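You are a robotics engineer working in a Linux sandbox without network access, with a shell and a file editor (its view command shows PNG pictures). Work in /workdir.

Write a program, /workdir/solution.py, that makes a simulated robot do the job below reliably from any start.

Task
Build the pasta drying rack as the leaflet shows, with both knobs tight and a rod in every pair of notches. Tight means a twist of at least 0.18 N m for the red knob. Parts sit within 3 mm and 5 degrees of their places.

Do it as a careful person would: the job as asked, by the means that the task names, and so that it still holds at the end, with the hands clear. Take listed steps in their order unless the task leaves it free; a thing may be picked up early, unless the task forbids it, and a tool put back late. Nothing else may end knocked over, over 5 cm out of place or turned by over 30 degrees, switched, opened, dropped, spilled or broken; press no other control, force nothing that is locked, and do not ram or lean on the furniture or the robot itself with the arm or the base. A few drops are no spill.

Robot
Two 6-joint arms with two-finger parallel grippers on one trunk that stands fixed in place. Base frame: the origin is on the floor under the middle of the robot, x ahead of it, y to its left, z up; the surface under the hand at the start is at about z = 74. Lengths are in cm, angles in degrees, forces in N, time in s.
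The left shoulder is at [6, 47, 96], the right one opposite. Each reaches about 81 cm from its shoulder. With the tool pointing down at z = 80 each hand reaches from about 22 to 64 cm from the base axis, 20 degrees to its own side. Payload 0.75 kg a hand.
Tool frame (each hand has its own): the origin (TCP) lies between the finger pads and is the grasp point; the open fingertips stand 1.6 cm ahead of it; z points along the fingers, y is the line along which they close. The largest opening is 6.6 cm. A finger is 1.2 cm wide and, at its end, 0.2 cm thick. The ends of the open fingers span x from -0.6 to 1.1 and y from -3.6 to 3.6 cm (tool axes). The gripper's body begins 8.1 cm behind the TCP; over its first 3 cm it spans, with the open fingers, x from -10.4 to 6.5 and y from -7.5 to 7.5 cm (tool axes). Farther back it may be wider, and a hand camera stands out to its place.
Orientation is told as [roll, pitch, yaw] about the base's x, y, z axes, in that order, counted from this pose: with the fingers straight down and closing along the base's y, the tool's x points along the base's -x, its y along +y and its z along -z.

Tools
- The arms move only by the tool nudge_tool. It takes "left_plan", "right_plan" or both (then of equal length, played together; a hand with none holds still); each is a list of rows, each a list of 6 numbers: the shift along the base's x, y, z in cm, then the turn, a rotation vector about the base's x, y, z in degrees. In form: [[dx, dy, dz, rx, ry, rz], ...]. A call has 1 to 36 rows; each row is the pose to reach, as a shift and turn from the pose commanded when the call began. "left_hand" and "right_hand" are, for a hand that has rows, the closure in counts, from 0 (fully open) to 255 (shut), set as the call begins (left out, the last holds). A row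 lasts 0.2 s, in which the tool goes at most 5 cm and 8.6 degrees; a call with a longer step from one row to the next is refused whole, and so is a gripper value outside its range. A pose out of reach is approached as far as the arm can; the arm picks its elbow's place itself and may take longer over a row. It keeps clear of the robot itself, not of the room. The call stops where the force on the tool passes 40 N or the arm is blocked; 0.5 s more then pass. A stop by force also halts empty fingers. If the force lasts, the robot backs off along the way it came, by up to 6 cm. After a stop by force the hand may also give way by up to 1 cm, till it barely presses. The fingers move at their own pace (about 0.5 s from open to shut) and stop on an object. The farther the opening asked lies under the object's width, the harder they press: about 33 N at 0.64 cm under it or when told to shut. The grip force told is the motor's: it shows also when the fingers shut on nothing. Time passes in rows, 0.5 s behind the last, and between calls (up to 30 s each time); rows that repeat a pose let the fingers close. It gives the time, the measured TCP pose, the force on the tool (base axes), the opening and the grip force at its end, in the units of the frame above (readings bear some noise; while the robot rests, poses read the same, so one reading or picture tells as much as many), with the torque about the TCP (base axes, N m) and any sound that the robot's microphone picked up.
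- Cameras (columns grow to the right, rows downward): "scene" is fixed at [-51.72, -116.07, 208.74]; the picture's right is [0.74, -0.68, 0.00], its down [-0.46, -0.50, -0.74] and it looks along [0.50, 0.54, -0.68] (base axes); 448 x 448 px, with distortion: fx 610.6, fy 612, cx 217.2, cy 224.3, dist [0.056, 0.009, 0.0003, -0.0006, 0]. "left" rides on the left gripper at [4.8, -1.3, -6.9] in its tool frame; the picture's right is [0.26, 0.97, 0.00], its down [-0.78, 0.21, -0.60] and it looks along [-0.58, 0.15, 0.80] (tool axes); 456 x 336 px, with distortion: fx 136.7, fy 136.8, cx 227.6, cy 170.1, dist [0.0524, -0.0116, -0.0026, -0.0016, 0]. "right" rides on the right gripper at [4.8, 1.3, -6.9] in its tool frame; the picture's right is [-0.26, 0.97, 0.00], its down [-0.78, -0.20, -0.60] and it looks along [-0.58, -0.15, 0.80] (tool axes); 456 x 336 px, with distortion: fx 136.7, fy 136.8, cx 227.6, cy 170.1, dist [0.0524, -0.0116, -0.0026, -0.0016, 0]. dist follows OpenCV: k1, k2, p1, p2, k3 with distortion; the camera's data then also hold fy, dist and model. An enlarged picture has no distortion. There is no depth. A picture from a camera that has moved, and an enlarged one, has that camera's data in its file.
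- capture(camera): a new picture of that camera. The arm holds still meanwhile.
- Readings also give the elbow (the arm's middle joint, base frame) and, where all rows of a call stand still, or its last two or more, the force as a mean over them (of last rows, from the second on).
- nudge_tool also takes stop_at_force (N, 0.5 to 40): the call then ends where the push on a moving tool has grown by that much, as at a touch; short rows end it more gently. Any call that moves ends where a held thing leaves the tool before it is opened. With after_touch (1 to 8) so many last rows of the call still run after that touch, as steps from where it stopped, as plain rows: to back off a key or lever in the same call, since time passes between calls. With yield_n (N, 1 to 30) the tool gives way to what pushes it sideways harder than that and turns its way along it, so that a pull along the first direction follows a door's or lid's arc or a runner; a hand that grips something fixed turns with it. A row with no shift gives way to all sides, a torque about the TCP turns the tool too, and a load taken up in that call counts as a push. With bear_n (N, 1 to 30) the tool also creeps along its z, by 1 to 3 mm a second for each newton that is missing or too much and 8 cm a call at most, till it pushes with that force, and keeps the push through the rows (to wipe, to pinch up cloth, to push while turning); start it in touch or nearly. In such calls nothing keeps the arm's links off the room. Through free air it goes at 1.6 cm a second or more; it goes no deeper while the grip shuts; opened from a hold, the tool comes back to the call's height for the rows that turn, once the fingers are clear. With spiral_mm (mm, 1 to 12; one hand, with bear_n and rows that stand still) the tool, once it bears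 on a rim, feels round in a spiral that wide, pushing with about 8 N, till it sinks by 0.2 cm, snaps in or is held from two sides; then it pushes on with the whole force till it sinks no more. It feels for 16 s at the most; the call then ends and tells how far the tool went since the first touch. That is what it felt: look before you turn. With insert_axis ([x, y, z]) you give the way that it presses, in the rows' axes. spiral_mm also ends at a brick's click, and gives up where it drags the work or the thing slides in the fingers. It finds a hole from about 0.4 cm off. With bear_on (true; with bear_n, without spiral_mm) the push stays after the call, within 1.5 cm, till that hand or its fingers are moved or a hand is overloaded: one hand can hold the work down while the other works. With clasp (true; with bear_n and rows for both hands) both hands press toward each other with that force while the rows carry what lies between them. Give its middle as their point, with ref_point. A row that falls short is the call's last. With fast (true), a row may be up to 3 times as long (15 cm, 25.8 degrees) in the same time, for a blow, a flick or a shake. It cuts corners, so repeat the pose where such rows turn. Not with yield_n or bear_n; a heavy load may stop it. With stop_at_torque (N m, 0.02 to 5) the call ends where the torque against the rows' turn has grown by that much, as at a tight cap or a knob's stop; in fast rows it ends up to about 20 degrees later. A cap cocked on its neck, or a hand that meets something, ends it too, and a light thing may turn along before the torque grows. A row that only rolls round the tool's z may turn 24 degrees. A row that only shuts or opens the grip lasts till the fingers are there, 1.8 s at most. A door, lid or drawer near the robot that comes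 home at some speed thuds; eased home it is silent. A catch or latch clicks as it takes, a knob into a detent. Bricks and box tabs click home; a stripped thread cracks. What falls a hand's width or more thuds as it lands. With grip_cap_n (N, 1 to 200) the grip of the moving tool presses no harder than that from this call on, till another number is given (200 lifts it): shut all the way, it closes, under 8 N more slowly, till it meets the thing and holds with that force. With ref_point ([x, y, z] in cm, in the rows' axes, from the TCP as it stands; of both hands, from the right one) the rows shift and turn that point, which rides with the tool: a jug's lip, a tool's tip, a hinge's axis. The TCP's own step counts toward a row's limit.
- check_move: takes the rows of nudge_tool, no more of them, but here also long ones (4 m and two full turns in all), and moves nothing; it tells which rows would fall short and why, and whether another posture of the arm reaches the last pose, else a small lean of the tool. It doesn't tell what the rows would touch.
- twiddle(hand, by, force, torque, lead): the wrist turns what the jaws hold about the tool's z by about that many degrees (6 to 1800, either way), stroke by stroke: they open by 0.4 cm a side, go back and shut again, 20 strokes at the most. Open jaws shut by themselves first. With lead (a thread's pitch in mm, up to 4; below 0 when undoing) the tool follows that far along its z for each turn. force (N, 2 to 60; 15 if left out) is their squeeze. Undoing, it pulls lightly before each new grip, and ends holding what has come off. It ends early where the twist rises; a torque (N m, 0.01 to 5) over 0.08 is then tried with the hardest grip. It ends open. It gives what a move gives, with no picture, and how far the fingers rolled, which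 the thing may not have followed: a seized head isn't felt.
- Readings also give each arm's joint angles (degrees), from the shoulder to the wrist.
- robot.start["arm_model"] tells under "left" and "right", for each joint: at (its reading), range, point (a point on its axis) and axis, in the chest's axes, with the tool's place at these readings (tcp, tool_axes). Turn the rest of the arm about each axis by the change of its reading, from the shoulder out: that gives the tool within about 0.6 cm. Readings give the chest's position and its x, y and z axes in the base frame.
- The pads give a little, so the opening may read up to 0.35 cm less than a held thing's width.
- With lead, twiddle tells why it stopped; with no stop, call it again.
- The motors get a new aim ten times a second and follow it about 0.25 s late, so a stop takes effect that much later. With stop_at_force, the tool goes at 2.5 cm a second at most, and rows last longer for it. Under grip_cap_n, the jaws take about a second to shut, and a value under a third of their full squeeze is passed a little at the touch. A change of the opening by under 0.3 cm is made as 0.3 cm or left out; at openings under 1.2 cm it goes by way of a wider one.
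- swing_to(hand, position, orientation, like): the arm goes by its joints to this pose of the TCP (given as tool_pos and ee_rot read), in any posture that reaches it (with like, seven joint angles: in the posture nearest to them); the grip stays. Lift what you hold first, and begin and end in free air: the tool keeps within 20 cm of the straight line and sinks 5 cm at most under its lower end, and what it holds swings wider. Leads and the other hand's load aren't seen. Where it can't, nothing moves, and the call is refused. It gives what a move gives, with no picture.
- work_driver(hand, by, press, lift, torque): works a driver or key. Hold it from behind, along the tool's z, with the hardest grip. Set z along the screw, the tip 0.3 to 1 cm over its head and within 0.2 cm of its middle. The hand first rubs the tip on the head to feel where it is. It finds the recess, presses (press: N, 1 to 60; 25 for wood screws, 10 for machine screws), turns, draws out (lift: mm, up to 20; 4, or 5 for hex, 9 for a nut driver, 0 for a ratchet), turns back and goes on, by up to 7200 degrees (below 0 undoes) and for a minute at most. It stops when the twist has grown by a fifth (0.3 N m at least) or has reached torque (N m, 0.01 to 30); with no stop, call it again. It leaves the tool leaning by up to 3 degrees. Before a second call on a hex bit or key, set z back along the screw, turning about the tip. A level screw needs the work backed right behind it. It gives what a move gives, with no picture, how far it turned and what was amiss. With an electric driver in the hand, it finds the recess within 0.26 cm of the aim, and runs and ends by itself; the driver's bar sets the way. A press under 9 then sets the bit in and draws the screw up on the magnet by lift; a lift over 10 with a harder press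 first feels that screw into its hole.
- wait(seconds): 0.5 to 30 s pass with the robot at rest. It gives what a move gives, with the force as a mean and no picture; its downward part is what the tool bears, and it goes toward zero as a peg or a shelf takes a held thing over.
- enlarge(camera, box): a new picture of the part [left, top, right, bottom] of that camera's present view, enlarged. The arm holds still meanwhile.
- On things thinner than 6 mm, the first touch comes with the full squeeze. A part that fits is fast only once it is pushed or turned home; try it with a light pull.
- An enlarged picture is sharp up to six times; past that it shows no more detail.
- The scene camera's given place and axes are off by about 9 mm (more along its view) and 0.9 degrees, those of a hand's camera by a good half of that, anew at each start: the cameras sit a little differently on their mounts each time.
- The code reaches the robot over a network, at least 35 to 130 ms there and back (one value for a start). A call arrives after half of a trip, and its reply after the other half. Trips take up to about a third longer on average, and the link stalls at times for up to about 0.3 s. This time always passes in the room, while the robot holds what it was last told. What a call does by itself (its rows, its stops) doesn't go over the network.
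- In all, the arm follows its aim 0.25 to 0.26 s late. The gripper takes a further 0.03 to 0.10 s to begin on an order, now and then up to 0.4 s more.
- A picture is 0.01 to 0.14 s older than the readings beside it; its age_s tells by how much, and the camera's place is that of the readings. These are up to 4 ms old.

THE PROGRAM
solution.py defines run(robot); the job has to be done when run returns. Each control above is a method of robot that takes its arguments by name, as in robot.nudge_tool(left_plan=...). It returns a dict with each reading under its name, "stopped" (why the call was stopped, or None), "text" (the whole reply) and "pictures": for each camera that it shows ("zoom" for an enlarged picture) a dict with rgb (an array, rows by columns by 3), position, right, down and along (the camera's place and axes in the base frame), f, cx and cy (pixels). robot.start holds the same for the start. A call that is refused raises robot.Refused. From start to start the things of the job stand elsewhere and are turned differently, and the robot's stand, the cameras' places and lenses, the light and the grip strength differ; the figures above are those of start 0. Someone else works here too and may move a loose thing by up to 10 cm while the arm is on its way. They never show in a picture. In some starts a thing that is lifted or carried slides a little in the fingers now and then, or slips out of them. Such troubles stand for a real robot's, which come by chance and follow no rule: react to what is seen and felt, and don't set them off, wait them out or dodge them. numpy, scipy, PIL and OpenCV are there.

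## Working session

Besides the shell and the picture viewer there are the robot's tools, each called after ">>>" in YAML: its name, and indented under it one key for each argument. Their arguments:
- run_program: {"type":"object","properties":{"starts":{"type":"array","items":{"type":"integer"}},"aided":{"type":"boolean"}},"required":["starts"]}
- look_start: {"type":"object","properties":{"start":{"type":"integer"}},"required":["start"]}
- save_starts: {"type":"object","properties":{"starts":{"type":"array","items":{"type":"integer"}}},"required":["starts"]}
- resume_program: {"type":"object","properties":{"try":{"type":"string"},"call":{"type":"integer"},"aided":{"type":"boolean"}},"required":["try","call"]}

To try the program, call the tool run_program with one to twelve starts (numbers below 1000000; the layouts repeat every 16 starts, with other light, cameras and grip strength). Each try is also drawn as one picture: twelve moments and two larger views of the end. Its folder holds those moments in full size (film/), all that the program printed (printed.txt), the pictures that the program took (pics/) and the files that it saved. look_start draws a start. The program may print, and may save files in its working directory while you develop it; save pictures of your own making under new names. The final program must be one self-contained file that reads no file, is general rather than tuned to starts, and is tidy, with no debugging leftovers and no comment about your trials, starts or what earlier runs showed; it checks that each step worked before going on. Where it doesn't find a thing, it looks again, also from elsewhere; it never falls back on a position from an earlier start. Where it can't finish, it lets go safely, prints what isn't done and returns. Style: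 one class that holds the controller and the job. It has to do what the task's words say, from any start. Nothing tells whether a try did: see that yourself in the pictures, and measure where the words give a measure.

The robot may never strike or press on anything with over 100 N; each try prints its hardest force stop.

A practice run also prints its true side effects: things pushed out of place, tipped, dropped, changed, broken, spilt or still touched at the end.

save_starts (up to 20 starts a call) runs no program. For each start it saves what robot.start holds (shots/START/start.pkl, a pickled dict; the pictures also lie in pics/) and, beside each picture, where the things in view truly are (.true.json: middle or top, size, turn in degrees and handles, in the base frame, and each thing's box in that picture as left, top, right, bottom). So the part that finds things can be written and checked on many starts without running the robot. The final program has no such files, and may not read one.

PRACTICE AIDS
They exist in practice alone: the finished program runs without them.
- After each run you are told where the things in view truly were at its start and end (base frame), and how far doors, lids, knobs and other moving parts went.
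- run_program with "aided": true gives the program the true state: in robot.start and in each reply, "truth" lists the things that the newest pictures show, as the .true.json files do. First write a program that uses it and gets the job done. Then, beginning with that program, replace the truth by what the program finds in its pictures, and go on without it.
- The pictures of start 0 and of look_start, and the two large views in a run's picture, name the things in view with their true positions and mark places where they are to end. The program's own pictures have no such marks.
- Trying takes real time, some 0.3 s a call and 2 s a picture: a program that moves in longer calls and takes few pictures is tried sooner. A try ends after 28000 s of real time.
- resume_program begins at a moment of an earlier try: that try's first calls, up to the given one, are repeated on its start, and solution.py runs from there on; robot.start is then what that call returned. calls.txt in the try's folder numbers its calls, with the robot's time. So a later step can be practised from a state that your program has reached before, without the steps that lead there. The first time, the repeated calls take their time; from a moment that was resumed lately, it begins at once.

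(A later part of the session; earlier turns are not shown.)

```bash
cd /workdir; cat src/b_models.py src/c_vision.py src/d_kin.py src/e_state.py
```

```text
    # ------------------------------------------------------------------ models of the parts

    @staticmethod
    def block(x, y, z, material, top=None, drawn=True):
        """A box, or with `top` (x and y at the second z) a tapered one. A lone number means +-."""
        x, y, z, top_x, top_y = [(-v, v) if np.isscalar(v) else v for v in (x, y, z, *(top or (x, y)))]
        corners = [[[(a, b, c) for a in xs] for b in ys] for xs, ys, c in ((x, y, z[0]), (top_x, top_y, z[1]))]
        return np.array(corners, float), material, drawn

    @staticmethod
    def shape(blocks=(), cylinders=(), balls=()):
        """Bounding planes and edge points of blocks, with cylinders and balls on the z axis."""
        normals, offsets, points, steps = [], [], [np.zeros((0, 3))], [np.zeros((0, 3))]
        for corners, _, drawn in blocks:
            for axis in range(3):
                faces = np.moveaxis(corners, axis, 0)
                for face in faces:
                    normal = np.cross(face[1, 1] - face[0, 0], face[1, 0] - face[0, 1])
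                    normal *= np.sign(normal @ (face.mean((0, 1)) - corners.mean((0, 1, 2)))) / np.linalg.norm(normal)
                    normals.append(normal)
                    offsets.append(normal @ face[0, 0])
                for start, end in zip(faces[0].reshape(4, 3), faces[1].reshape(4, 3)):
                    count = int(np.linalg.norm(end - start) / 0.15)
                    if drawn and count > 1:
                        points.append(start + (end - start) * np.arange(1, count)[:, None] / count)
                        steps.append(np.tile((end - start) / count, (count - 1, 1)))
        extent = [corners.reshape(-1, 3) for corners, _, _ in blocks]
        extent += [[(-r, -r, z0), (r, r, z1)] for z0, z1, r, _ in cylinders]
        extent += [[(-r, -r, z - r), (r, r, z + r)] for z, r, _ in balls]
        extent = np.vstack(extent)
        return SimpleNamespace(normals=np.array(normals), offsets=np.array(offsets), cylinders=cylinders, balls=balls,
                               materials=np.array([b[1] for b in blocks]), points=np.vstack(points),
                               steps=np.vstack(steps), low=extent.min(0), high=extent.max(0))

    def part_shapes(self):
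        block = self.block
        inner, outer, board, rail = SOCKET_X - SOCKET_HALF, SOCKET_X + SOCKET_HALF, (0, BASE_TOP), (BASE_TOP, 3.05)
        base = [block(inner, 6.5, board, PINE)]
        walls = [0.83, *np.add.outer(NOTCHES[4:], (-NOTCH_HALF, NOTCH_HALF)).ravel(), 12.9]
        bearer = []
        for s in (-1, 1):
            base += [block((s * outer, s * 14), 6.5, board, PINE),
                     block((inner, outer), (s * SOCKET_HALF, s * 6.5), board, PINE),
                     block((-inner, -outer), (s * SOCKET_HALF, s * 6.5), board, PINE),
                     block((s * inner, s * outer), SOCKET_HALF, (0, 0.5), PINE, drawn=False),
                     block((s * 9.15, s * 9.75), 3.5, rail, WALNUT), block(7, (s * 5.15, s * 5.75), rail, WALNUT)]
            bearer += [block(walls[0], (s * walls[0], s * 1.3), (0, BEARER_TOP), WALNUT)]
            bearer += [block((s * a, s * b), 1.3, (0, NOTCH_FLOOR if i % 2 else BEARER_TOP), WALNUT)
                       for i, (a, b) in enumerate(zip(walls, walls[1:]))]
        head = POST_LENGTH + HEAD_TENON
        upright = [block(1.29, 1.29, (0, POST_LENGTH), PINE), block(1, 1, (0, 0.2 - FOOT_TENON), PINE),
                   block(1, 1, (0.2 - FOOT_TENON, -FOOT_TENON), PINE, top=(0.85, 0.85)),
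                   block(0.8, 0.8, (POST_LENGTH, head - 0.2), PINE),
                   block(0.8, 0.8, (head - 0.2, head), PINE, top=(0.65, 0.65))]
        tray = [block(9.02, 4.45, (1.779, 1.78), STEEL), block(8.45, 5.02, (1.779, 1.78), STEEL),
                block(8.9, 4.9, (1.777, 1.778), STEEL, drawn=False), block(8.9, 4.9, (0, 1.77), ANY, drawn=False)]
        return {"base": self.shape(base), "tray": self.shape(tray), "bearer": self.shape(bearer),
                "upright": self.shape(upright, [(head, head + STUD, 0.24, STEEL)]),
                "knob": self.shape(cylinders=[(0, 1.8, 1.5, RED), (1.8, 2.2, 1.1, RED)]),
                "rod": self.shape(cylinders=[(-BEAD_Z, BEAD_Z, ROD_RADIUS, PINE)],
                                  balls=[(-BEAD_Z, BEAD_RADIUS, PINE), (BEAD_Z, BEAD_RADIUS, PINE)])}

    def finger_shape(self, opening):
        """Both fingers as tapered blocks, from sections of (z, x span, y span beyond the opening)."""
        sections = [(1.46, (-0.2, 0.79), (0, 0.16)), (-2.0, (-1.47, 1.44), (0.34, 1.73)),
                    (-3.4, (-2.1, 1.8), (0.4, 2.4)), (-5.0, (-3.2, 2.7), (0.5, 2.7)), (-8.0, (-3.2, 2.7), (0.5, 2.7))]
        return self.shape([self.block(x0, s * (opening / 2 + np.array(y0)), (z0, z1), BLACK, drawn=z0 > 0,
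                                      top=(x1, s * (opening / 2 + np.array(y1))))
                           for (z0, x0, y0), (z1, x1, y1) in zip(sections, sections[1:]) for s in (-1, 1)])
    # ------------------------------------------------------------------ fitting models to pictures

    @staticmethod
    def project(view, points):
        return points[..., :2] / np.maximum(points[..., 2:], 0.3) * view.focal + view.centre

    @staticmethod
    def rays(view, pixels):
        return np.c_[(pixels - view.centre) / view.focal, np.ones(len(pixels))]

    @staticmethod
    def likeness(colours, green):
        """How much colours look like each material, given the table's colour in this camera."""
        colours = np.maximum(colours, 0) + 4
        u = np.log(colours[..., 0] / colours[..., 1]) - green[0] - 0.27
        v = np.log(colours[..., 2] / colours[..., 1]) - green[1] - 0.15
        light = np.log(colours.sum(-1) / 3 / green[2])
        redness = u + 0.55 * v
        red = ramp(redness, 0.38, 0.5)
        grey = ramp(np.abs(u), 0.16, 0.09) * ramp(v, -0.2, -0.12)
        black = grey * ramp(light, -0.3, -0.55)
        pine = ramp(u, -0.04, 0.04) * ramp(v, -0.09, -0.17) * ramp(redness, 0.1, 0.02)
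        walnut = ramp(u, 0.02, 0.1) * ramp(redness, -0.02, 0.06) * ramp(light, 0.35, 0.1)
        walnut = np.maximum(walnut, ramp(light, -0.65, -0.9) * ramp(u, -0.2, -0.08)) * (1 - red)
        return np.stack([pine, walnut, red, grey * ramp(light, -0.6, -0.3), black, np.ones_like(u),
                         ramp(u, -0.06, -0.16)], -1)

    @staticmethod
    def cast(things, rays):
        """Depth, material and face normal of what each camera ray meets first."""
        depth, material, normal = np.full(len(rays), 1e3), np.full(len(rays), ANY), np.zeros((len(rays), 3))

        def note(index, distance, hit, stuff, face):
            hit = hit & (distance > 0) & (distance < depth[index])
            depth[index[hit]] = distance[hit]
            material[index[hit]] = np.broadcast_to(stuff, hit.shape)[hit]
            normal[index[hit]] = np.broadcast_to(face, hit.shape + (3,))[hit]

        for shape, pose in things:
            origin, way = -pose[:3, 3] @ pose[:3, :3], rays @ pose[:3, :3] + 1e-9
            a, b = (shape.low - origin) / way, (shape.high - origin) / way
            index = np.flatnonzero(np.maximum(np.minimum(a, b).max(1), 0) < np.maximum(a, b).min(1))
            way = way[index]
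            if not len(index):
                continue
            if len(shape.materials):
                slope = (way @ shape.normals.T).reshape(len(way), -1, 6)
                reach = (shape.offsets - shape.normals @ origin).reshape(-1, 6) / slope
                entries = np.where(slope < 0, reach, -1e9)
                entry = entries.max(2)
                entry[(entry > np.where(slope > 0, reach, 1e9).min(2)) | (entry < 0)] = 1e4
                rows, first = np.arange(len(way)), entry.argmin(1)
                face = shape.normals[6 * first + entries[rows, first].argmax(1)] @ pose[:3, :3].T
                note(index, entry[rows, first], True, shape.materials[first], face)
            for z0, z1, radius, stuff in shape.cylinders:
                square, along = (way[:, :2] ** 2).sum(1), way[:, :2] @ origin[:2]
                chord = along ** 2 - square * (origin[:2] @ origin[:2] - radius ** 2)
                half = np.sqrt(np.maximum(chord, 0))
                caps = np.sort((np.array([z0, z1]) - origin[2]) / way[:, 2:], 1)
                entry = np.maximum((-along - half) / square, caps[:, 0])
                hit = (chord > 0) & (entry < np.minimum((half - along) / square, caps[:, 1]))
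                note(index, entry, hit, stuff, (entry == caps[:, 0])[:, None] * pose[:3, 2])
            for z, radius, stuff in shape.balls:
                offset = origin - (0, 0, z)
                square, along = (way ** 2).sum(1), way @ offset
                chord = along ** 2 - square * (offset @ offset - radius ** 2)
                note(index, (-along - np.sqrt(np.maximum(chord, 0))) / square, chord > 0, stuff, 0)
        return depth, material, normal

    @staticmethod
    def outline(shape, pose):
        """Points on a shape's edges and on the contours of its round pieces, with their tangents."""
        eye = -pose[:3, 3] @ pose[:3, :3]
        curves = []
        for z0, z1, radius, _ in shape.cylinders:
            z = np.arange(z0 + 0.05, z1, 0.1)
            for side in (-1, 1):
                angle = np.arctan2(eye[1], eye[0]) + side * np.arccos(radius / max(np.hypot(*eye[:2]), radius))
                curves.append(np.c_[np.tile([radius * np.cos(angle), radius * np.sin(angle)], (len(z), 1)), z])
            angle = np.arange(0, 2 * np.pi, 0.1 / radius)
            curves += [np.c_[radius * np.cos(angle), radius * np.sin(angle), np.full(len(angle), z)] for z in (z0, z1)]
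        for z, radius, _ in shape.balls:
            sight = eye - (0, 0, z)
            across = np.linalg.svd(sight[None])[2][1:]
            near = min(radius / np.linalg.norm(sight), 0.9)
            angle = np.arange(0, 2 * np.pi, 0.1 / radius)
            ring = np.c_[np.cos(angle), np.sin(angle)] @ across * radius * np.sqrt(1 - near ** 2)
            curves.append(ring + sight * near ** 2 + (0, 0, z))
        curves = [curve for curve in curves if len(curve) > 2]
        return (np.vstack([shape.points] + curves),
                np.vstack([shape.steps] + [np.gradient(curve, axis=0) for curve in curves]))

    def visible_edges(self, view, shape, pose, others):
        """Evenly spread edge points that should show in the picture, and the materials beside them."""
        points, steps = self.outline(shape, pose)
        seen = carry(pose, points)
        pixels = self.project(view, seen)
        tangent = self.project(view, carry(pose, points + steps)) - pixels
        length = np.linalg.norm(tangent, axis=1)
        keep = np.flatnonzero((seen[:, 2] > 1.5) & (pixels > 3).all(1) & (pixels < view.size - 4).all(1)
                              & (length * seen[:, 2] > 0.015 * view.focal))
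        spacing = np.clip(length[keep].sum() / 900, 2.5, 7)
        keep = keep[np.diff(np.cumsum(length[keep]) // spacing, prepend=-1) > 0]
        pixels, tangent, distance = pixels[keep], tangent[keep] / length[keep, None], seen[keep, 2]
        normal = tangent[:, ::-1] * (-1, 1)
        probes = np.vstack([pixels + side * normal for side in (-0.1, 0.1, -2.0, 2.0)])
        depth, material, face = [a.reshape((4, len(keep)) + a.shape[1:])
                                 for a in self.cast([(shape, pose)] + others, self.rays(view, probes))]

        def bends(i, j):
            return np.abs(face[i] - face[j]).sum(1) > 0.5

        border = material[0] != material[1]
        crease = (bends(0, 1) | (np.abs(depth[0] - depth[1]) > 0.3)) & ~bends(0, 2) & ~bends(1, 3)
        good = ((np.abs(depth[:2].min(0) - distance) < 0.15 + 0.012 * distance) & (border | crease)
                & (material[0] == material[2]) & (material[1] == material[3]))
        if BLACK not in shape.materials:
            good &= (material != BLACK).all(0)
        return SimpleNamespace(index=keep[good], points=points[keep[good]], pixels=pixels[good], normal=normal[good],
                               tangent=tangent[good], sides=material[:2, good], border=border[good],
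                               outward=(np.sign(depth[3] - depth[2]) * border * view.focal / distance)[good])

    def match_edges(self, view, edges, reach):
        """Adds to each edge point its likeliest places along its normal, within `reach` pixels."""
        offsets = np.arange(-reach - 3, reach + 3.01, 0.5)
        line = edges.pixels[:, None] + offsets[:, None] * edges.normal[:, None]
        colours = sum(cv2.remap(view.image, (line + side * edges.tangent[:, None]).astype(np.float32), None,
                                cv2.INTER_LINEAR, borderMode=cv2.BORDER_REPLICATE) for side in (-1.2, 0, 1.2)) / 3
        like, rows = self.likeness(colours, view.green), np.arange(len(line))
        before, after = like[rows, :, edges.sides[0]], like[rows, :, edges.sides[1]]
        before, after = [np.where((side == ANY)[:, None], 1 - 0.85 * other, own)
                         for side, own, other in zip(edges.sides, (before, after), (after, before))]
        agreement = (0.5 * (before[:, :-12] + before[:, 2:-10]) + 0.03) * (0.5 * (after[:, 12:] + after[:, 10:-2]) + 0.03)
        slope = np.linalg.norm(colours[:, 2:] - colours[:, :-2], axis=2)
        left, peak, right = slope[:, 4:-6], slope[:, 5:-5], slope[:, 6:-4]
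        strength = np.where(edges.border[:, None], peak ** 2 / (peak ** 2 + 30), 0.5 * peak ** 2 / (peak ** 2 + 120))
        score = strength * agreement * ((peak >= left) & (peak > right))
        best = rows[:, None], np.argsort(-score, 1)[:, :4]
        fine = np.clip(0.25 * (left - right)[best] / np.minimum((left + right - 2 * peak)[best], -1e-6), -0.5, 0.5)
        edges.found = (edges.pixels * edges.normal).sum(1)[:, None] + offsets[6:-6][best[1]] + fine
        edges.score = score[best]

    def edge_errors(self, view, edges, pose, sigma):
        """Pixel error, weight and derivative by the part's own twist, for each edge point."""
        seen = carry(pose, edges.points)
        misses = edges.found - (self.project(view, seen) * edges.normal).sum(1)[:, None]
        shares = edges.score * np.exp(-0.5 * (misses / sigma) ** 2)
        shares /= shares.sum(1, keepdims=True) + 0.15
        weight = shares.sum(1)
        slope = np.c_[edges.normal, -(edges.normal * seen[:, :2]).sum(1) / seen[:, 2]]
        slope = slope * view.focal / seen[:, 2:] @ pose[:3, :3]
        return (shares * misses).sum(1) / (weight + 1e-9), weight, np.c_[slope, np.cross(edges.points, slope)]

    def fit(self, view, shape, guess, spread, others):
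        """Fits a shape whose pose in the camera is `guess` with covariance `spread`; None if out of sight."""
        pose, stiffness, reach = guess, np.linalg.inv(spread), None
        while True:
            edges = self.visible_edges(view, shape, pose, others)
            if edges.border.sum() < 10:
                return None
            if reach is None:
                self.match_edges(view, edges, 3)
                slope = self.edge_errors(view, edges, pose, 1)[2]
                reach = int(np.clip(2.5 * np.sqrt(np.percentile((slope @ spread * slope).sum(1), 80)), 5, 40))
            self.match_edges(view, edges, reach)
            for sigma in np.geomspace(max(0.6 * reach, 1), max(0.2 * reach, 0.7), 6):
                error, weight, slope = self.edge_errors(view, edges, pose, sigma)
                pull = slope.T * weight / (2 * sigma) ** 2
                back = stiffness @ to_twist(invert(pose) @ guess)
                pose = pose @ to_pose(np.linalg.solve(pull @ slope + stiffness, pull @ error + back))
            if reach <= 3:
                break
            reach = max(3, int(reach / 2.2))
        error, weight, slope = self.edge_errors(view, edges, pose, 0.8)
        pull = slope.T * weight / 1.2 ** 2
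        swell = edges.outward * weight / 1.2 ** 2  # the whole outline may look a hair thicker or thinner
        pull -= np.outer(slope.T @ swell, swell) / (swell @ edges.outward + (0.012 + 0.0007 * guess[2, 3]) ** -2)
        rim = slope[edges.border]
        weakest = eigvalsh(rim.T * weight[edges.border] @ rim + stiffness, rim.T @ rim + 2 * stiffness)[0]
        return SimpleNamespace(pose=pose, information=pull @ slope, gradient=pull @ error, edges=edges, weight=weight,
                               count=len(rim), quality=float(weight[edges.border].mean()), weakest=weakest)

    # ------------------------------------------------------------------ kinematics

    @staticmethod
    def links(hand, joints):
        """Frames after each of the six joints, and last the tool's, for one or many joint sets."""
        q = np.moveaxis(joints, -1, 0)
        waist = shift(*SHOULDER[hand]) @ turn("z", q[0])
        upper = waist @ turn("y", q[1] + ELBOW_BEND)
        elbow = upper @ shift(z=UPPER_ARM) @ turn("y", q[2] - ELBOW_BEND - np.pi / 2)
        forearm = elbow @ shift(x=FOREARM) @ turn("x", q[3])
        wrist = forearm @ turn("y", q[4])
        flange = wrist @ turn("x", q[5])
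        return waist, upper, elbow, forearm, wrist, flange, flange @ shift(x=HAND) @ spin("y", 90)

    def forward(self, hand, joints):
        return self.links(hand, joints)[-1]

    @staticmethod
    def inverse(hand, pose, roll=0.0):
        """Elbow-up joint angles for tool pose(s), with the forearm's roll on the side of `roll`."""
        wrist = pose[..., :3, 3] - HAND * pose[..., :3, 2] - SHOULDER[hand]
        waist, span = np.arctan2(wrist[..., 1], wrist[..., 0]), np.linalg.norm(wrist, axis=-1)
        slant = np.arccos(wrist[..., 2] / span)
        upper = slant - np.arccos(np.clip((UPPER_ARM ** 2 + span ** 2 - FOREARM ** 2) / (2 * UPPER_ARM * span), -1, 1))
        fore = slant + np.arccos(np.clip((FOREARM ** 2 + span ** 2 - UPPER_ARM ** 2) / (2 * FOREARM * span), -1, 1))
        m = turn("y", np.pi / 2 - fore) @ turn("z", -waist) @ pose @ spin("y", -90)
        side = np.where(np.cos(np.arctan2(m[..., 1, 0], -m[..., 2, 0]) - roll) < 0, -1, 1)
        return np.stack([waist, upper - ELBOW_BEND, fore - upper + ELBOW_BEND,
                         np.arctan2(side * m[..., 1, 0], -side * m[..., 2, 0]),
                         side * np.arccos(np.clip(m[..., 0, 0], -1, 1)),
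                         np.arctan2(side * m[..., 0, 1], side * m[..., 0, 2])], -1)

    def joint_twists(self, hand, joints, pose):
        """How a pose that rides on the tool moves, in its own axes, as each joint turns."""
        back = invert(pose)
        return np.array([adjoint(back @ frame)[:, 3 + axis]
                         for frame, axis in zip(self.links(hand, joints), (2, 1, 1, 0, 1, 0))]).T

    # ------------------------------------------------------------------ what is known: the Kalman filter

    def add(self, name, kind):
        """A thing with six unknowns: an arm's joint offsets, or else its pose on its parent."""
        size = len(self.cov)
        self.cov = np.pad(self.cov, (0, 6))
        self.things.append(SimpleNamespace(name=name, kind=kind, shape=self.shapes.get(kind), parent=None, pose=np.eye(4),
                                           slot=slice(size, size + 6), seat=None, lost=kind in self.shapes))
        return self.things[-1]

    def where(self, thing, view=None):
        """Pose in the base frame, now or when a picture was taken."""
        if thing is None:
            return np.eye(4)
        if thing.kind == "arm":
            return self.forward(thing.name, (view.joints[thing.name] if view else thing.joints) + thing.bias)
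        return self.where(thing.parent, view) @ thing.pose

    def middle(self, part):
        return carry(self.where(part), (part.shape.low + part.shape.high)[None] / 2)[0]

    def relation(self, thing, frame, view=None):
        """Pose of a thing in another's frame, and its derivative by all unknowns."""
        pose, slope = self.where(thing, view), np.zeros((6, len(self.cov)))
        for link, sign in ((thing, 1), (frame, -1)):
            while link:
                if link.kind == "arm":
                    joints = (view.joints[link.name] if view else link.joints) + link.bias
                    slope[:, link.slot] += sign * self.joint_twists(link.name, joints, pose)
                else:
                    slope[:, link.slot] += sign * adjoint(invert(pose) @ self.where(link, view))
                link = link.parent
        return invert(self.where(frame, view)) @ pose, slope

    def doubt(self, thing, frame, point):
        """Standard deviations, along the base's axes, of a point of a thing as seen from a frame."""
        pose = self.where(thing)
        slope = (adjoint(invert(shift(*point)) @ pose) @ self.relation(thing, frame)[1])[:3]
        return np.sqrt(np.diag(slope @ self.cov @ slope.T))

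    def loosen(self, thing, shifts, degrees, frame=None):
        """Allows for a thing having moved, along and about the axes of a frame (or the base's, at its middle)."""
        pose = self.where(thing)
        if frame is None:
            frame = shift(*self.middle(thing)) if thing.shape else pose
        lever = adjoint(invert(pose) @ frame)
        self.cov[thing.slot, thing.slot] += lever @ variance(shifts, degrees) @ lever.T

    def put(self, thing, parent, pose, shifts, degrees):
        """Forgets what was known of a thing's pose and starts from a new one."""
        thing.parent, thing.pose, thing.lost = parent, pose, False
        self.cov[thing.slot] = self.cov[:, thing.slot] = 0
        self.loosen(thing, shifts, degrees)

    def attach(self, thing, parent):
        """From now on the thing rides on another parent; None is the table."""
        change = np.eye(len(self.cov))
        thing.pose, change[thing.slot] = self.relation(thing, parent)
        thing.parent, self.cov = parent, change @ self.cov @ change.T

    def correct(self, thing, frame, seen, information, gradient=0, view=None):
        """Iterated Kalman update from a measured pose of a thing in another's frame."""
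        applied = np.zeros(len(self.cov))
        for _ in range(2):
            pose, slope = self.relation(thing, frame, view)
            spread = self.cov @ slope.T
            gain = spread @ np.linalg.inv(np.eye(6) + information @ slope @ spread)
            step = gain @ (information @ (to_twist(invert(pose) @ seen) + slope @ applied) + gradient) - applied
            applied += step
            for each in self.things:
                if each.kind == "arm":
                    each.bias = each.bias + step[each.slot]
                else:
                    each.pose = each.pose @ to_pose(step[each.slot])
        self.cov = self.cov - gain @ information @ spread.T
        self.cov = (self.cov + self.cov.T) / 2

    # ------------------------------------------------------------------ looking

    def photograph(self, arm, points=None):
        """An enlarged picture of the given points, or else of all that lies ahead of the fingers."""
        low, high = np.array([78, 0]), np.array([378, 220])
        if points is not None:
            pixels = self.project(arm.lens, carry(invert(self.where(arm.camera)), points))
            low, high = np.clip([pixels.min(0) - 8, pixels.max(0) + 8], 0, PICTURE)
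        size = np.clip(((high - low) / PICTURE).max(), 1 / 5, 1) * PICTURE
        corner = np.clip((low + high - size) / 2, 0, PICTURE - size)
        picture = self.call("enlarge", camera=arm.name, box=[int(v) for v in (*corner, *(corner + size))])["pictures"]["zoom"]
        image = cv2.GaussianBlur(picture["rgb"].astype(np.float32), (0, 0), 0.6)
        colours = image[::3, ::3].reshape(-1, 3) + 4
        colours = colours[(colours[:, 0] < 0.86 * colours[:, 1]) & (colours[:, 2] < 0.97 * colours[:, 1])]
        if len(colours) > 2000:
            arm.green = (*np.median(np.log(colours[:, [0, 2]] / colours[:, [1]]), 0), np.median(colours.mean(1)))
        return SimpleNamespace(arm=arm, image=image, green=arm.green, focal=picture["f"], size=np.array(image.shape[1::-1]),
                               centre=np.array([picture["cx"], picture["cy"]]),
                               joints={each.name: each.joints for each in self.arms})

    def scene(self, view, things):
        """Shapes of things with their poses in a picture's camera."""
        back = invert(self.where(view.arm.camera, view))
        return [(thing.shape, back @ self.where(thing, view)) for thing in things if thing.shape and not thing.lost]

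    def sight(self, view, thing):
        """Fits a thing in a picture near where it is expected; None if it doesn't show there."""
        guess, slope = self.relation(thing, view.arm.camera, view)
        own = adjoint(shift(*(thing.shape.low + thing.shape.high) / 2))
        noise = own @ variance(0.012, 0.08) @ own.T
        if view.arm not in (thing, thing.parent):
            lever = adjoint(invert(guess) @ invert(view.arm.camera.pose))
            noise += lever @ variance(0.025, 0.08) @ lever.T
        others = self.scene(view, [each for each in self.things if each is not thing])
        fit = self.fit(view, thing.shape, guess, slope @ self.cov @ slope.T + 4 * noise, others)
        if fit:
            damping = np.linalg.inv(np.eye(6) + fit.information @ noise)
            fit.information, fit.gradient = damping @ fit.information, damping @ fit.gradient
        return fit

    def measure(self, view, thing):
        """Updates a thing's pose from a picture. Tells whether it was there, or None if it was out of sight."""
        return self.accept(view, thing, self.sight(view, thing))

    def accept(self, view, thing, fit):
        if fit and fit.quality > 0.42:
            self.correct(thing, view.arm.camera, fit.pose, fit.information, fit.gradient, view)
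        return fit and fit.quality > 0.42

    def track(self, view, thing, shifts, degrees, frame=None):
        """Like `measure` for a thing that may have moved by about so much, or now and then by much more."""
        known, best = self.cov, None
        for scale in (1, 5, 15):
            self.cov = known.copy()
            self.loosen(thing, np.multiply(shifts, scale), np.multiply(degrees, scale), frame)
            fit = self.sight(view, thing)
            rating = fit.quality + 0.5 * min(fit.weakest, 0.5) - 0.05 * np.log(scale) if fit else -1
            if best is None or rating > best[0]:
                best = rating, fit, self.cov
            if rating > 0.9 or not fit:
                break
        self.cov = best[2]
        return self.accept(view, thing, best[1])
```

```bash
cd /workdir; cat src/g_plan.py src/h_survey.py
```

```text
    # ------------------------------------------------------------------ keeping clear, and paths

    @staticmethod
    def hand_spheres(arm, opening):
        """Rows of x, y, z and radius that cover the gripper, in the tool's frame."""
        fingers = [(1.25, (0.05, 0.55), 0.1, 0.25), (0.5, (-0.2, 0.65), 0.28, 0.38), (-0.6, (-0.45, 0.7), 0.58, 0.55),
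                   (-2.0, (-0.8, 0.7), 1.0, 0.85), (-3.7, (-1.3, 0.9), 1.4, 1.2), (-5.7, (-2.0, 1.6), 1.6, 1.6)]
        side = 1.5 if arm.name == "right" else -1.5
        return np.array([(x, s * (opening / 2 + y), z, r) for z, xs, y, r in fingers for x in xs for s in (-1, 1)]
                        + [(x, y, -9.8, 1.8) for x in (-1.8, 0.8) for y in (-6.1, -3.1, 0, 3.1, 6.1)]
                        + [(5.5, side, -8.6, 1.5), (3.3, side, -9.0, 1.2), (-8.2, 0, -11.5, 3.4), (-5, 0, -12.5, 2.6),
                           (-0.7, 0, -12.5, 3.8), (0, 0, -16.5, 3.8), (0, 0, -20, 4.0)])

    def body(self, arm, joints, opening, loaded=True):
        """Centres and radii of spheres that cover an arm, and what it holds, at many joint sets."""
        spheres = self.hand_spheres(arm, opening)
        if loaded and arm.load:
            low, high, rounding = HULLS[arm.load.kind]
            radius = rounding + np.min(np.subtract(high, low)) * 0.65 + 0.2
            axes = [np.linspace(a, b, 2 + int((b - a) / 2.4)) if b - a > 3 else [(a + b) / 2] for a, b in zip(low, high)]
            points = carry(arm.load.pose, np.stack(np.meshgrid(*axes), -1).reshape(-1, 3))
            spheres = np.vstack([spheres, np.c_[points, np.full(len(points), radius)]])
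        links = self.links(arm.name, joints)
        along = np.arange(5, 31, 5.0)[:, None]
        points = [carry(links[6], spheres[:, :3]), carry(links[3], along * (-1, 0, 0)), carry(links[1], along[2:] * (0, 0, 1))]
        return np.concatenate(points, -2), np.r_[spheres[:, 3], np.full(10, 4.2)]

    @staticmethod
    def lookup(layer, points):
        """Values of a table map under points."""
        rows = np.clip((points[..., 0] - MAP_X[0, 0]) / CELL + 0.5, 0, layer.shape[0] - 1).astype(int)
        columns = np.clip((points[..., 1] - MAP_Y[0, 0]) / CELL + 0.5, 0, layer.shape[1] - 1).astype(int)
        return layer[rows, columns]

    @staticmethod
    def to_hull(kind, pose, points):
        low, high, rounding = HULLS[kind]
        points = (points - pose[:3, 3]) @ pose[:3, :3]
        return np.linalg.norm(points - np.clip(points, low, high), axis=-1) - rounding

    def obstacles(self, *ignore):
        """Kinds and poses of the parts that lie or stand somewhere."""
        return [(part.kind, self.where(part)) for part in self.parts
                if not part.lost and part not in ignore and part.parent not in self.arms]

    def room(self, points, obstacles):
        """Distance of points from the table, the robot's platform and all that stands on the table."""
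        x, height = points[..., 0], points[..., 2] - TABLE_Z
        free = np.minimum(height, np.hypot(np.maximum(x - PLATFORM_X, 0), np.maximum(points[..., 2] - PLATFORM_Z, 0)) - 0.2)
        if self.table is not None:
            free = np.minimum(free, np.hypot(self.lookup(self.to_rest, points), np.maximum(height - 1.7, 0)))
            free = np.minimum(free, np.hypot(self.lookup(self.to_leaflet, points), np.maximum(height - 32, 0)))
        for kind, pose in obstacles:
            near = height < pose[2, 3] - TABLE_Z + 12 + 19 * abs(pose[2, 2]) * (kind in ("upright", "rod"))
            free[near] = np.minimum(free[near], self.to_hull(kind, pose, points[near]))
        return free

    def clearance(self, arm, joints, opening, obstacles, loaded=True, other_arm=True):
        """Free distance round each sphere of an arm at many joint sets, with the spheres' radii."""
        points, radii = self.body(arm, joints, opening, loaded)
        free = self.room(points, obstacles)
        column = np.linalg.norm(points[..., :-10, :] - SHOULDER[arm.name] + (0, 0, 4), axis=-1) - 11
        free[..., :-10] = np.minimum(free[..., :-10], column)
        if other_arm:
            other = self.other(arm)
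            low, high = points.min((0, 1)) - 10, points.max((0, 1)) + 10
            for centre, radius in zip(*self.body(other, other.joints + other.bias, other.opening)):
                if (centre > low).all() and (centre < high).all():
                    free = np.minimum(free, np.linalg.norm(points - centre, axis=-1) - radius)
        return free - radii, radii

    def other(self, arm):
        return self.left if arm is self.right else self.right

    def postures(self, arm, stages):
        """Joints for the first of some arrays of tool poses, and what it costs to reach them all; inf if out of reach."""
        choices = []
        for roll in (0, np.pi):
            joints = [self.inverse(arm.name, stages[0], roll)]
            joints += [self.inverse(arm.name, poses, joints[0][..., 3]) for poses in stages[1:]]
            joints = np.array(joints)
            room = np.minimum(joints - JOINT_LIMITS[0], JOINT_LIMITS[1] - joints).min(-1)
            bend = joints[..., 2] - ELBOW_BEND
            cost = (4 * np.exp(-8 * room.clip(0)) + 30 * np.exp(-7 * bend.clip(0)) + 0.4 * np.abs(joints[..., 3])
                    + 3 * np.exp(-(joints[..., 4] / 0.3) ** 2) + 3 * np.abs(joints - joints[0])[..., 3])
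            choices.append((joints, np.where((room > 0.05) & (bend > 0.3), cost, np.inf).max(0)))
        (joints, cost), (flipped, flipped_cost) = choices
        return np.where((cost <= flipped_cost)[:, None], joints, flipped), np.minimum(cost, flipped_cost)

    def rate(self, arm, stages, opening, obstacles, other_arm=False):
        """Like `postures`, with a cost for passing near things, and inf for touching them."""
        joints, cost = self.postures(arm, stages)
        opening = np.broadcast_to(opening, cost.shape)
        for width in np.unique(opening):
            for stage in joints[:2]:
                index = np.flatnonzero(np.isfinite(cost) & (opening == width))
                if len(index):
                    free, radii = self.clearance(arm, stage[index], width, obstacles, False, other_arm)
                    cost[index] += np.where(free.min(1) > 0, np.exp(-4 * free.clip(0) / (radii + 0.2)).sum(1), np.inf)
        return joints, cost

    @staticmethod
    def segment(start, end):
        """Joint sets from one to another. The forearm doesn't roll while the wrist is straight, as poses can't tell it."""
        joints = np.linspace(start, end, 3 + int(np.linalg.norm((end - start) * JOINT_LEVERS) / 2.2))
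        share = np.r_[0, np.cumsum(ramp(np.abs(joints[1:, 4] + joints[:-1, 4]), 0.4, 1.0) + 1e-3)]
        joints[:, 3] = start[3] + (end[3] - start[3]) * share / share[-1]
        return joints[1:]

    def route(self, arm, goal, opening):
        """Joint waypoints to a goal that keep well clear of everything, or None."""
        start, obstacles = arm.joints + arm.bias, self.obstacles()

        def free(joints):
            return self.clearance(arm, joints, opening, obstacles)[0].min(1)

        def apart(a, b):
            return np.linalg.norm((a - b) * JOINT_LEVERS, axis=-1)

        ends = free(np.array([start, goal]))

        def needed(joints):
            near_ends = np.minimum(ends[0] + 0.06 * margin * apart(joints, start), ends[1] + 0.06 * margin * apart(joints, goal))
            return np.minimum(near_ends - 0.5, margin)

        def passable(a, b):
            joints = self.segment(a, b)
            return (free(joints) > needed(joints)).all()

        def exits(joints):
            x, y, z, back = self.random.normal((0, 0, 6, 6), (5, 5, 6, 4), (30, 4)).T
            return self.inverse(arm.name, shift(x, y, z) @ self.forward(arm.name, joints) @ shift(z=-back), joints[3])

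        for scatter, margin in ((0.15, 3), (0.3, 2.5), (0.5, 2), (0.3, 1.2)):
            if passable(start, goal):
                return self.segment(start, goal)
            nodes = start + self.random.uniform(-0.4, 1.4, (150, 1)).clip(0, 1) * (goal - start)
            nodes += scatter * self.random.normal((0, -0.6, 0, 0, 0, 0), 1, (150, 6))
            nodes = np.vstack([nodes, exits(start), exits(goal)]).clip(*JOINT_LIMITS * 0.97)
            nodes = np.vstack([start, goal, nodes[(free(nodes) > needed(nodes) + 0.5) & (nodes[:, 2] > 0.5) & (np.abs(nodes[:, 4]) > 0.4)]])
            lengths, checked = apart(nodes[:, None], nodes) + 6, set()
            for _ in range(120):
                before = shortest_path(lengths, indices=1, return_predecessors=True)[1]
                if before[0] < 0:
                    break
                path = [0]
                while path[-1] != 1:
                    path.append(before[path[-1]])
                for a, b in zip(path, path[1:]):
                    if (a, b) not in checked and not passable(nodes[a], nodes[b]):
                        lengths[a, b] = lengths[b, a] = 0
                        break
                    checked.add((a, b))
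                else:
                    return np.vstack([self.segment(nodes[a], nodes[b]) for a, b in zip(path, path[1:])])
        return None

    def travel(self, arm, goal, opening=None):
        """Takes the arm to true joint angles round all obstacles, setting the fingers on the way."""
        options = {} if opening is None else {f"{arm.name}_hand": self.counts(opening)}
        for _ in range(4):
            path = self.route(arm, goal, max(arm.opening, opening or 0))
            if path is None:
                self.raise_by(arm, 3)
            elif self.drive(arm, path, **options) and np.abs(arm.joints + arm.bias - goal).max() < 0.5:
                return
        raise RuntimeError(f"the {arm.name} arm found no way")

    def go(self, arm, pose, opening=None):
        self.travel(arm, self.postures(arm, [pose[None]])[0][0, 0], opening)

    def withdraw(self, arm):
        """Takes an arm out to its own side."""
        pose = upright_tool(33, 0.9 * SHOULDER[arm.name][1] - 8 * (arm is self.right), 104)
        if np.linalg.norm(gap(self.where(arm), pose)) > 2:
            self.go(arm, pose)

    # ------------------------------------------------------------------ finding the parts

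    def top_view(self, views):
        """The table from above: how much each cell looks like each material, and which cells were seen."""
        cells = np.stack([MAP_X, MAP_Y, np.full_like(MAP_X, TABLE_Z + 1.3)], -1)
        layers, total = np.zeros(MAP_X.shape + (7,), np.float32), np.full(MAP_X.shape, 1e-9, np.float32)
        for view in views:
            raised = [t for t in self.things if t.shape and (t.kind == "arm" or self.middle(t)[2] > TABLE_Z + 8)]
            rows, columns = np.mgrid[:view.size[1]:4, :view.size[0]:4]
            depth = self.cast(self.scene(view, raised), self.rays(view, np.c_[columns.ravel(), rows.ravel()]))[0]
            clear = cv2.erode((depth > 500).reshape(rows.shape).astype(np.float32), np.ones((5, 5)), borderValue=0)
            camera = self.where(view.arm.camera, view)
            pixels = self.project(view, carry(invert(camera), cells)).astype(np.float32)
            sight = cells - camera[:3, 3]
            weight = cv2.remap(clear, pixels / 4, None, cv2.INTER_LINEAR) * (sight[..., 2] ** 2 / (sight ** 2).sum(-1)) ** 6
            seen = weight > 1e-5
            colours = cv2.remap(view.image, pixels, None, cv2.INTER_LINEAR)[seen]
            layers[seen] += weight[seen, None] * self.likeness(colours, view.green)
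            total[seen] += weight[seen]
        return layers / total[..., None]

    @staticmethod
    def grown(mask, distance):
        """A map mask grown by a distance, or shrunk by a negative one."""
        if distance < 0:
            return cv2.distanceTransform(mask.astype(np.uint8), cv2.DIST_L2, 5) * CELL > -distance
        return cv2.distanceTransform((~mask).astype(np.uint8), cv2.DIST_L2, 5) * CELL <= distance

    def covered(self, parts, margin):
        """The map cells that lie under parts."""
        return self.under([(part.kind, self.where(part)) for part in parts], margin)

    def under(self, hulls, margin):
        mask = np.zeros(MAP_X.shape, bool)
        for kind, pose in hulls:
            middle = carry(pose, np.mean(HULLS[kind][:2], 0)[None])[0]
            cells = np.stack([MAP_X, MAP_Y, np.full_like(MAP_X, middle[2])], -1)
            near = np.hypot(MAP_X - middle[0], MAP_Y - middle[1]) < 17 + margin
            mask[near] |= self.to_hull(kind, pose, cells[near]) <= margin
        return mask

    def map_room(self, layers):
        """Maps the table top, the leaflet, and the walnut rest that the rods lie on."""
        green = self.grown(self.grown(layers[..., GREEN] > 0.6, -1), 1)
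        labels, sizes = cv2.connectedComponentsWithStats(self.grown(green, 1.5).astype(np.uint8))[1:3]
        outline = cv2.convexHull(cv2.findNonZero((green & (labels == 1 + sizes[1:, 4].argmax())).astype(np.uint8)))
        table = cv2.fillConvexPoly(np.zeros(MAP_X.shape, np.uint8), outline, 1).astype(bool)
        foreign = cv2.blur(layers[..., GREEN], (9, 9)) < 0.3
        leaflet = self.grown(self.grown(foreign & (MAP_X > 45) & self.grown(table, 3), -8), 9.5)
        self.table = table & ~leaflet
        known = self.covered([part for part in self.parts if not part.lost and part.kind != "rod"], 1.5)
        rods = self.covered([part for part in self.parts if not part.lost and part.kind == "rod"], 7)
        rest = self.grown(self.grown((layers[..., WALNUT] > 0.5) & self.grown(self.table, -2) & ~known & rods, 1.2), -1.2)
        self.to_rest, self.to_leaflet = [cv2.distanceTransform((~mask).astype(np.uint8), cv2.DIST_L2, 5) * CELL
                                         for mask in (rest, leaflet)]

    @staticmethod
    def spots(layer, half_length, half_width):
        """Yields the poses at which a rectangle stands out in a map layer, best first."""
        size = int((half_length + 2.5) / CELL)
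        x, y = np.mgrid[-size:size + 1, -size:size + 1] * CELL
        angles = np.radians(np.arange(0, 180, 2.5 if half_width < 1 else 5 if half_length > half_width else 180))
        scores = []
        for angle in angles:
            edge = np.maximum(np.abs(x * np.cos(angle) + y * np.sin(angle)) - half_length,
                              np.abs(y * np.cos(angle) - x * np.sin(angle)) - half_width)
            inside, ring = ramp(edge, 0.15, -0.15), ramp(edge, 0.15, 0.5) * ramp(edge, 1.6, 1.3)
            scores.append(cv2.filter2D(layer, -1, inside / inside.sum() - 0.8 * ring / ring.sum(), borderType=cv2.BORDER_CONSTANT))
        angle, score = angles[np.argmax(scores, 0)], np.max(scores, 0)
        while score.max() > 0.22:
            cell = np.unravel_index(score.argmax(), score.shape)
            pose = shift(MAP_X[cell], MAP_Y[cell], TABLE_Z) @ turn("z", angle[cell])
            yield pose
            along, across = np.abs(np.stack([MAP_X - MAP_X[cell], MAP_Y - MAP_Y[cell]], -1) @ pose[:2, :2]).transpose(2, 0, 1)
            score[(along < half_length + 2) & (across < half_width + 1.2)] = 0

    def recognise(self, part, poses, views, shifts, degrees):
        """Takes the one of several poses that fits the pictures best. Tells whether any fits."""
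        ratings = []
        for pose in poses:
            self.put(part, None, pose, shifts, degrees)
            fits = [fit for fit in (self.sight(view, part) for view in views) if fit]
            ratings.append(sum((0.6 * fit.quality + 0.4 * fit.weakest) * fit.count for fit in fits) / (10 + sum(fit.count for fit in fits)))
        self.put(part, None, poses[int(np.argmax(ratings))], shifts, degrees)
        part.lost = max(ratings) < 0.33 or not any([self.measure(view, part) for view in views])
        return not part.lost

    def nearest_views(self, views, point, count):
        """The pictures that show a point best."""
        def badness(view):
            camera = self.where(view.arm.camera, view)
            pixel = self.project(view, carry(invert(camera), point[None]))[0]
            outside = (np.abs(pixel / view.size - (0.5, 0.35)) - (0.35, 0.25)).clip(0).sum()
            return np.linalg.norm(point - camera[:3, 3]) + 100 * outside
        return sorted(views, key=badness)[:count]

    def detect(self, kind, views, layers, flat):
        """Looks for the lost parts of a kind in the top view. `flat` means that they are known to lie on the table."""
        material, half_length, half_width, lying = LYING[kind]
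        missing = [part for part in self.parts if part.lost and part.kind == kind]
        if not missing:
            return
        others = [part for part in self.parts if not part.lost and self.middle(part)[2] < TABLE_Z + 8]
        layer = layers[..., material] * self.grown(self.table, -1) * ~self.covered([p for p in others if LYING[p.kind][0] == material], 0.5)
        if kind == "bearer":
            layer *= self.to_rest > 1
        shifts, degrees = ((1.0, 1.0, 0.01), (0.03, 0.03, 3)) if flat and kind != "rod" else ((0.7, 0.7, 0.6), (2, 2, 2))
        for _, spot in zip(range(len(missing) + 3), self.spots(layer, half_length, half_width)):
            if self.recognise(missing[0], [spot @ pose for pose in lying], self.nearest_views(views, spot[:3, 3], 3), shifts, degrees):
                missing.pop(0)
            if not missing:
                break

    def look_over(self, arm, point, distance):
        """A picture of the surroundings of a point, from a free place above it."""
        yaw, lean, back = np.mgrid[-90:91:30, 0:61:15, 0:13:6].reshape(3, -1)
        heading = np.degrees(np.arctan2(*(point - SHOULDER[arm.name])[1::-1]))
        poses = upright_tool(*point, heading + yaw, lean) @ shift(-3, 0, -distance - back)
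        joints, cost = self.rate(arm, [poses, poses @ shift(z=3)], MAX_OPENING, self.obstacles())
        self.withdraw(self.other(arm))
        self.travel(arm, joints[0, np.argmin(cost + lean / 20 + back / 4 + np.abs(yaw) / 90)], None if arm.load else MAX_OPENING)
        return self.photograph(arm)

    def survey(self, offset=0.0):
        """Pictures of the whole table, each arm over its own half."""
        views = []
        for arm, ys in ((self.left, (12, 40)), (self.right, (-58, -33, -9))):
            stops = [(x, y) for i, y in enumerate(ys) for x in ((29, 44), (44, 29))[i % 2]]
            for x, y in stops if arm is self.left else stops[::-1]:
                self.go(arm, upright_tool(x - offset, y + offset, 104, lean=x - 31), None if arm.load else MAX_OPENING)
                views.append(self.photograph(arm))
                if not arm.load:
                    self.measure(views[-1], arm)
        return views

    def take_stock(self, views, first=False):
        """Finds all loose parts in the pictures of a survey."""
        if first:
            self.map_room(self.top_view(views))
            self.detect("base", views, self.top_view(views), True)
            for view in views if not self.base.lost else []:
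                self.measure(view, self.base)
        for part in [] if first else self.parts:
            if not part.lost and not part.seat and part.parent not in self.arms:
                seen = [self.track(view, part, (0.1, 0.1, 0.002), (0.03, 0.03, 0.5)) for view in self.nearest_views(views, self.middle(part), 2)]
                part.lost = False in seen and True not in seen
        layers = self.top_view(views)
        for kind in ("base", "upright", "rod", "tray", "knob", "bearer"):
            if first and kind == "bearer":
                self.to_rest = np.where(self.covered([p for p in self.parts if p.kind == "rod" and not p.lost], 0.5), 0, 9)
            self.detect(kind, views, layers, first)
        if first:
            self.map_room(self.top_view(views))
```

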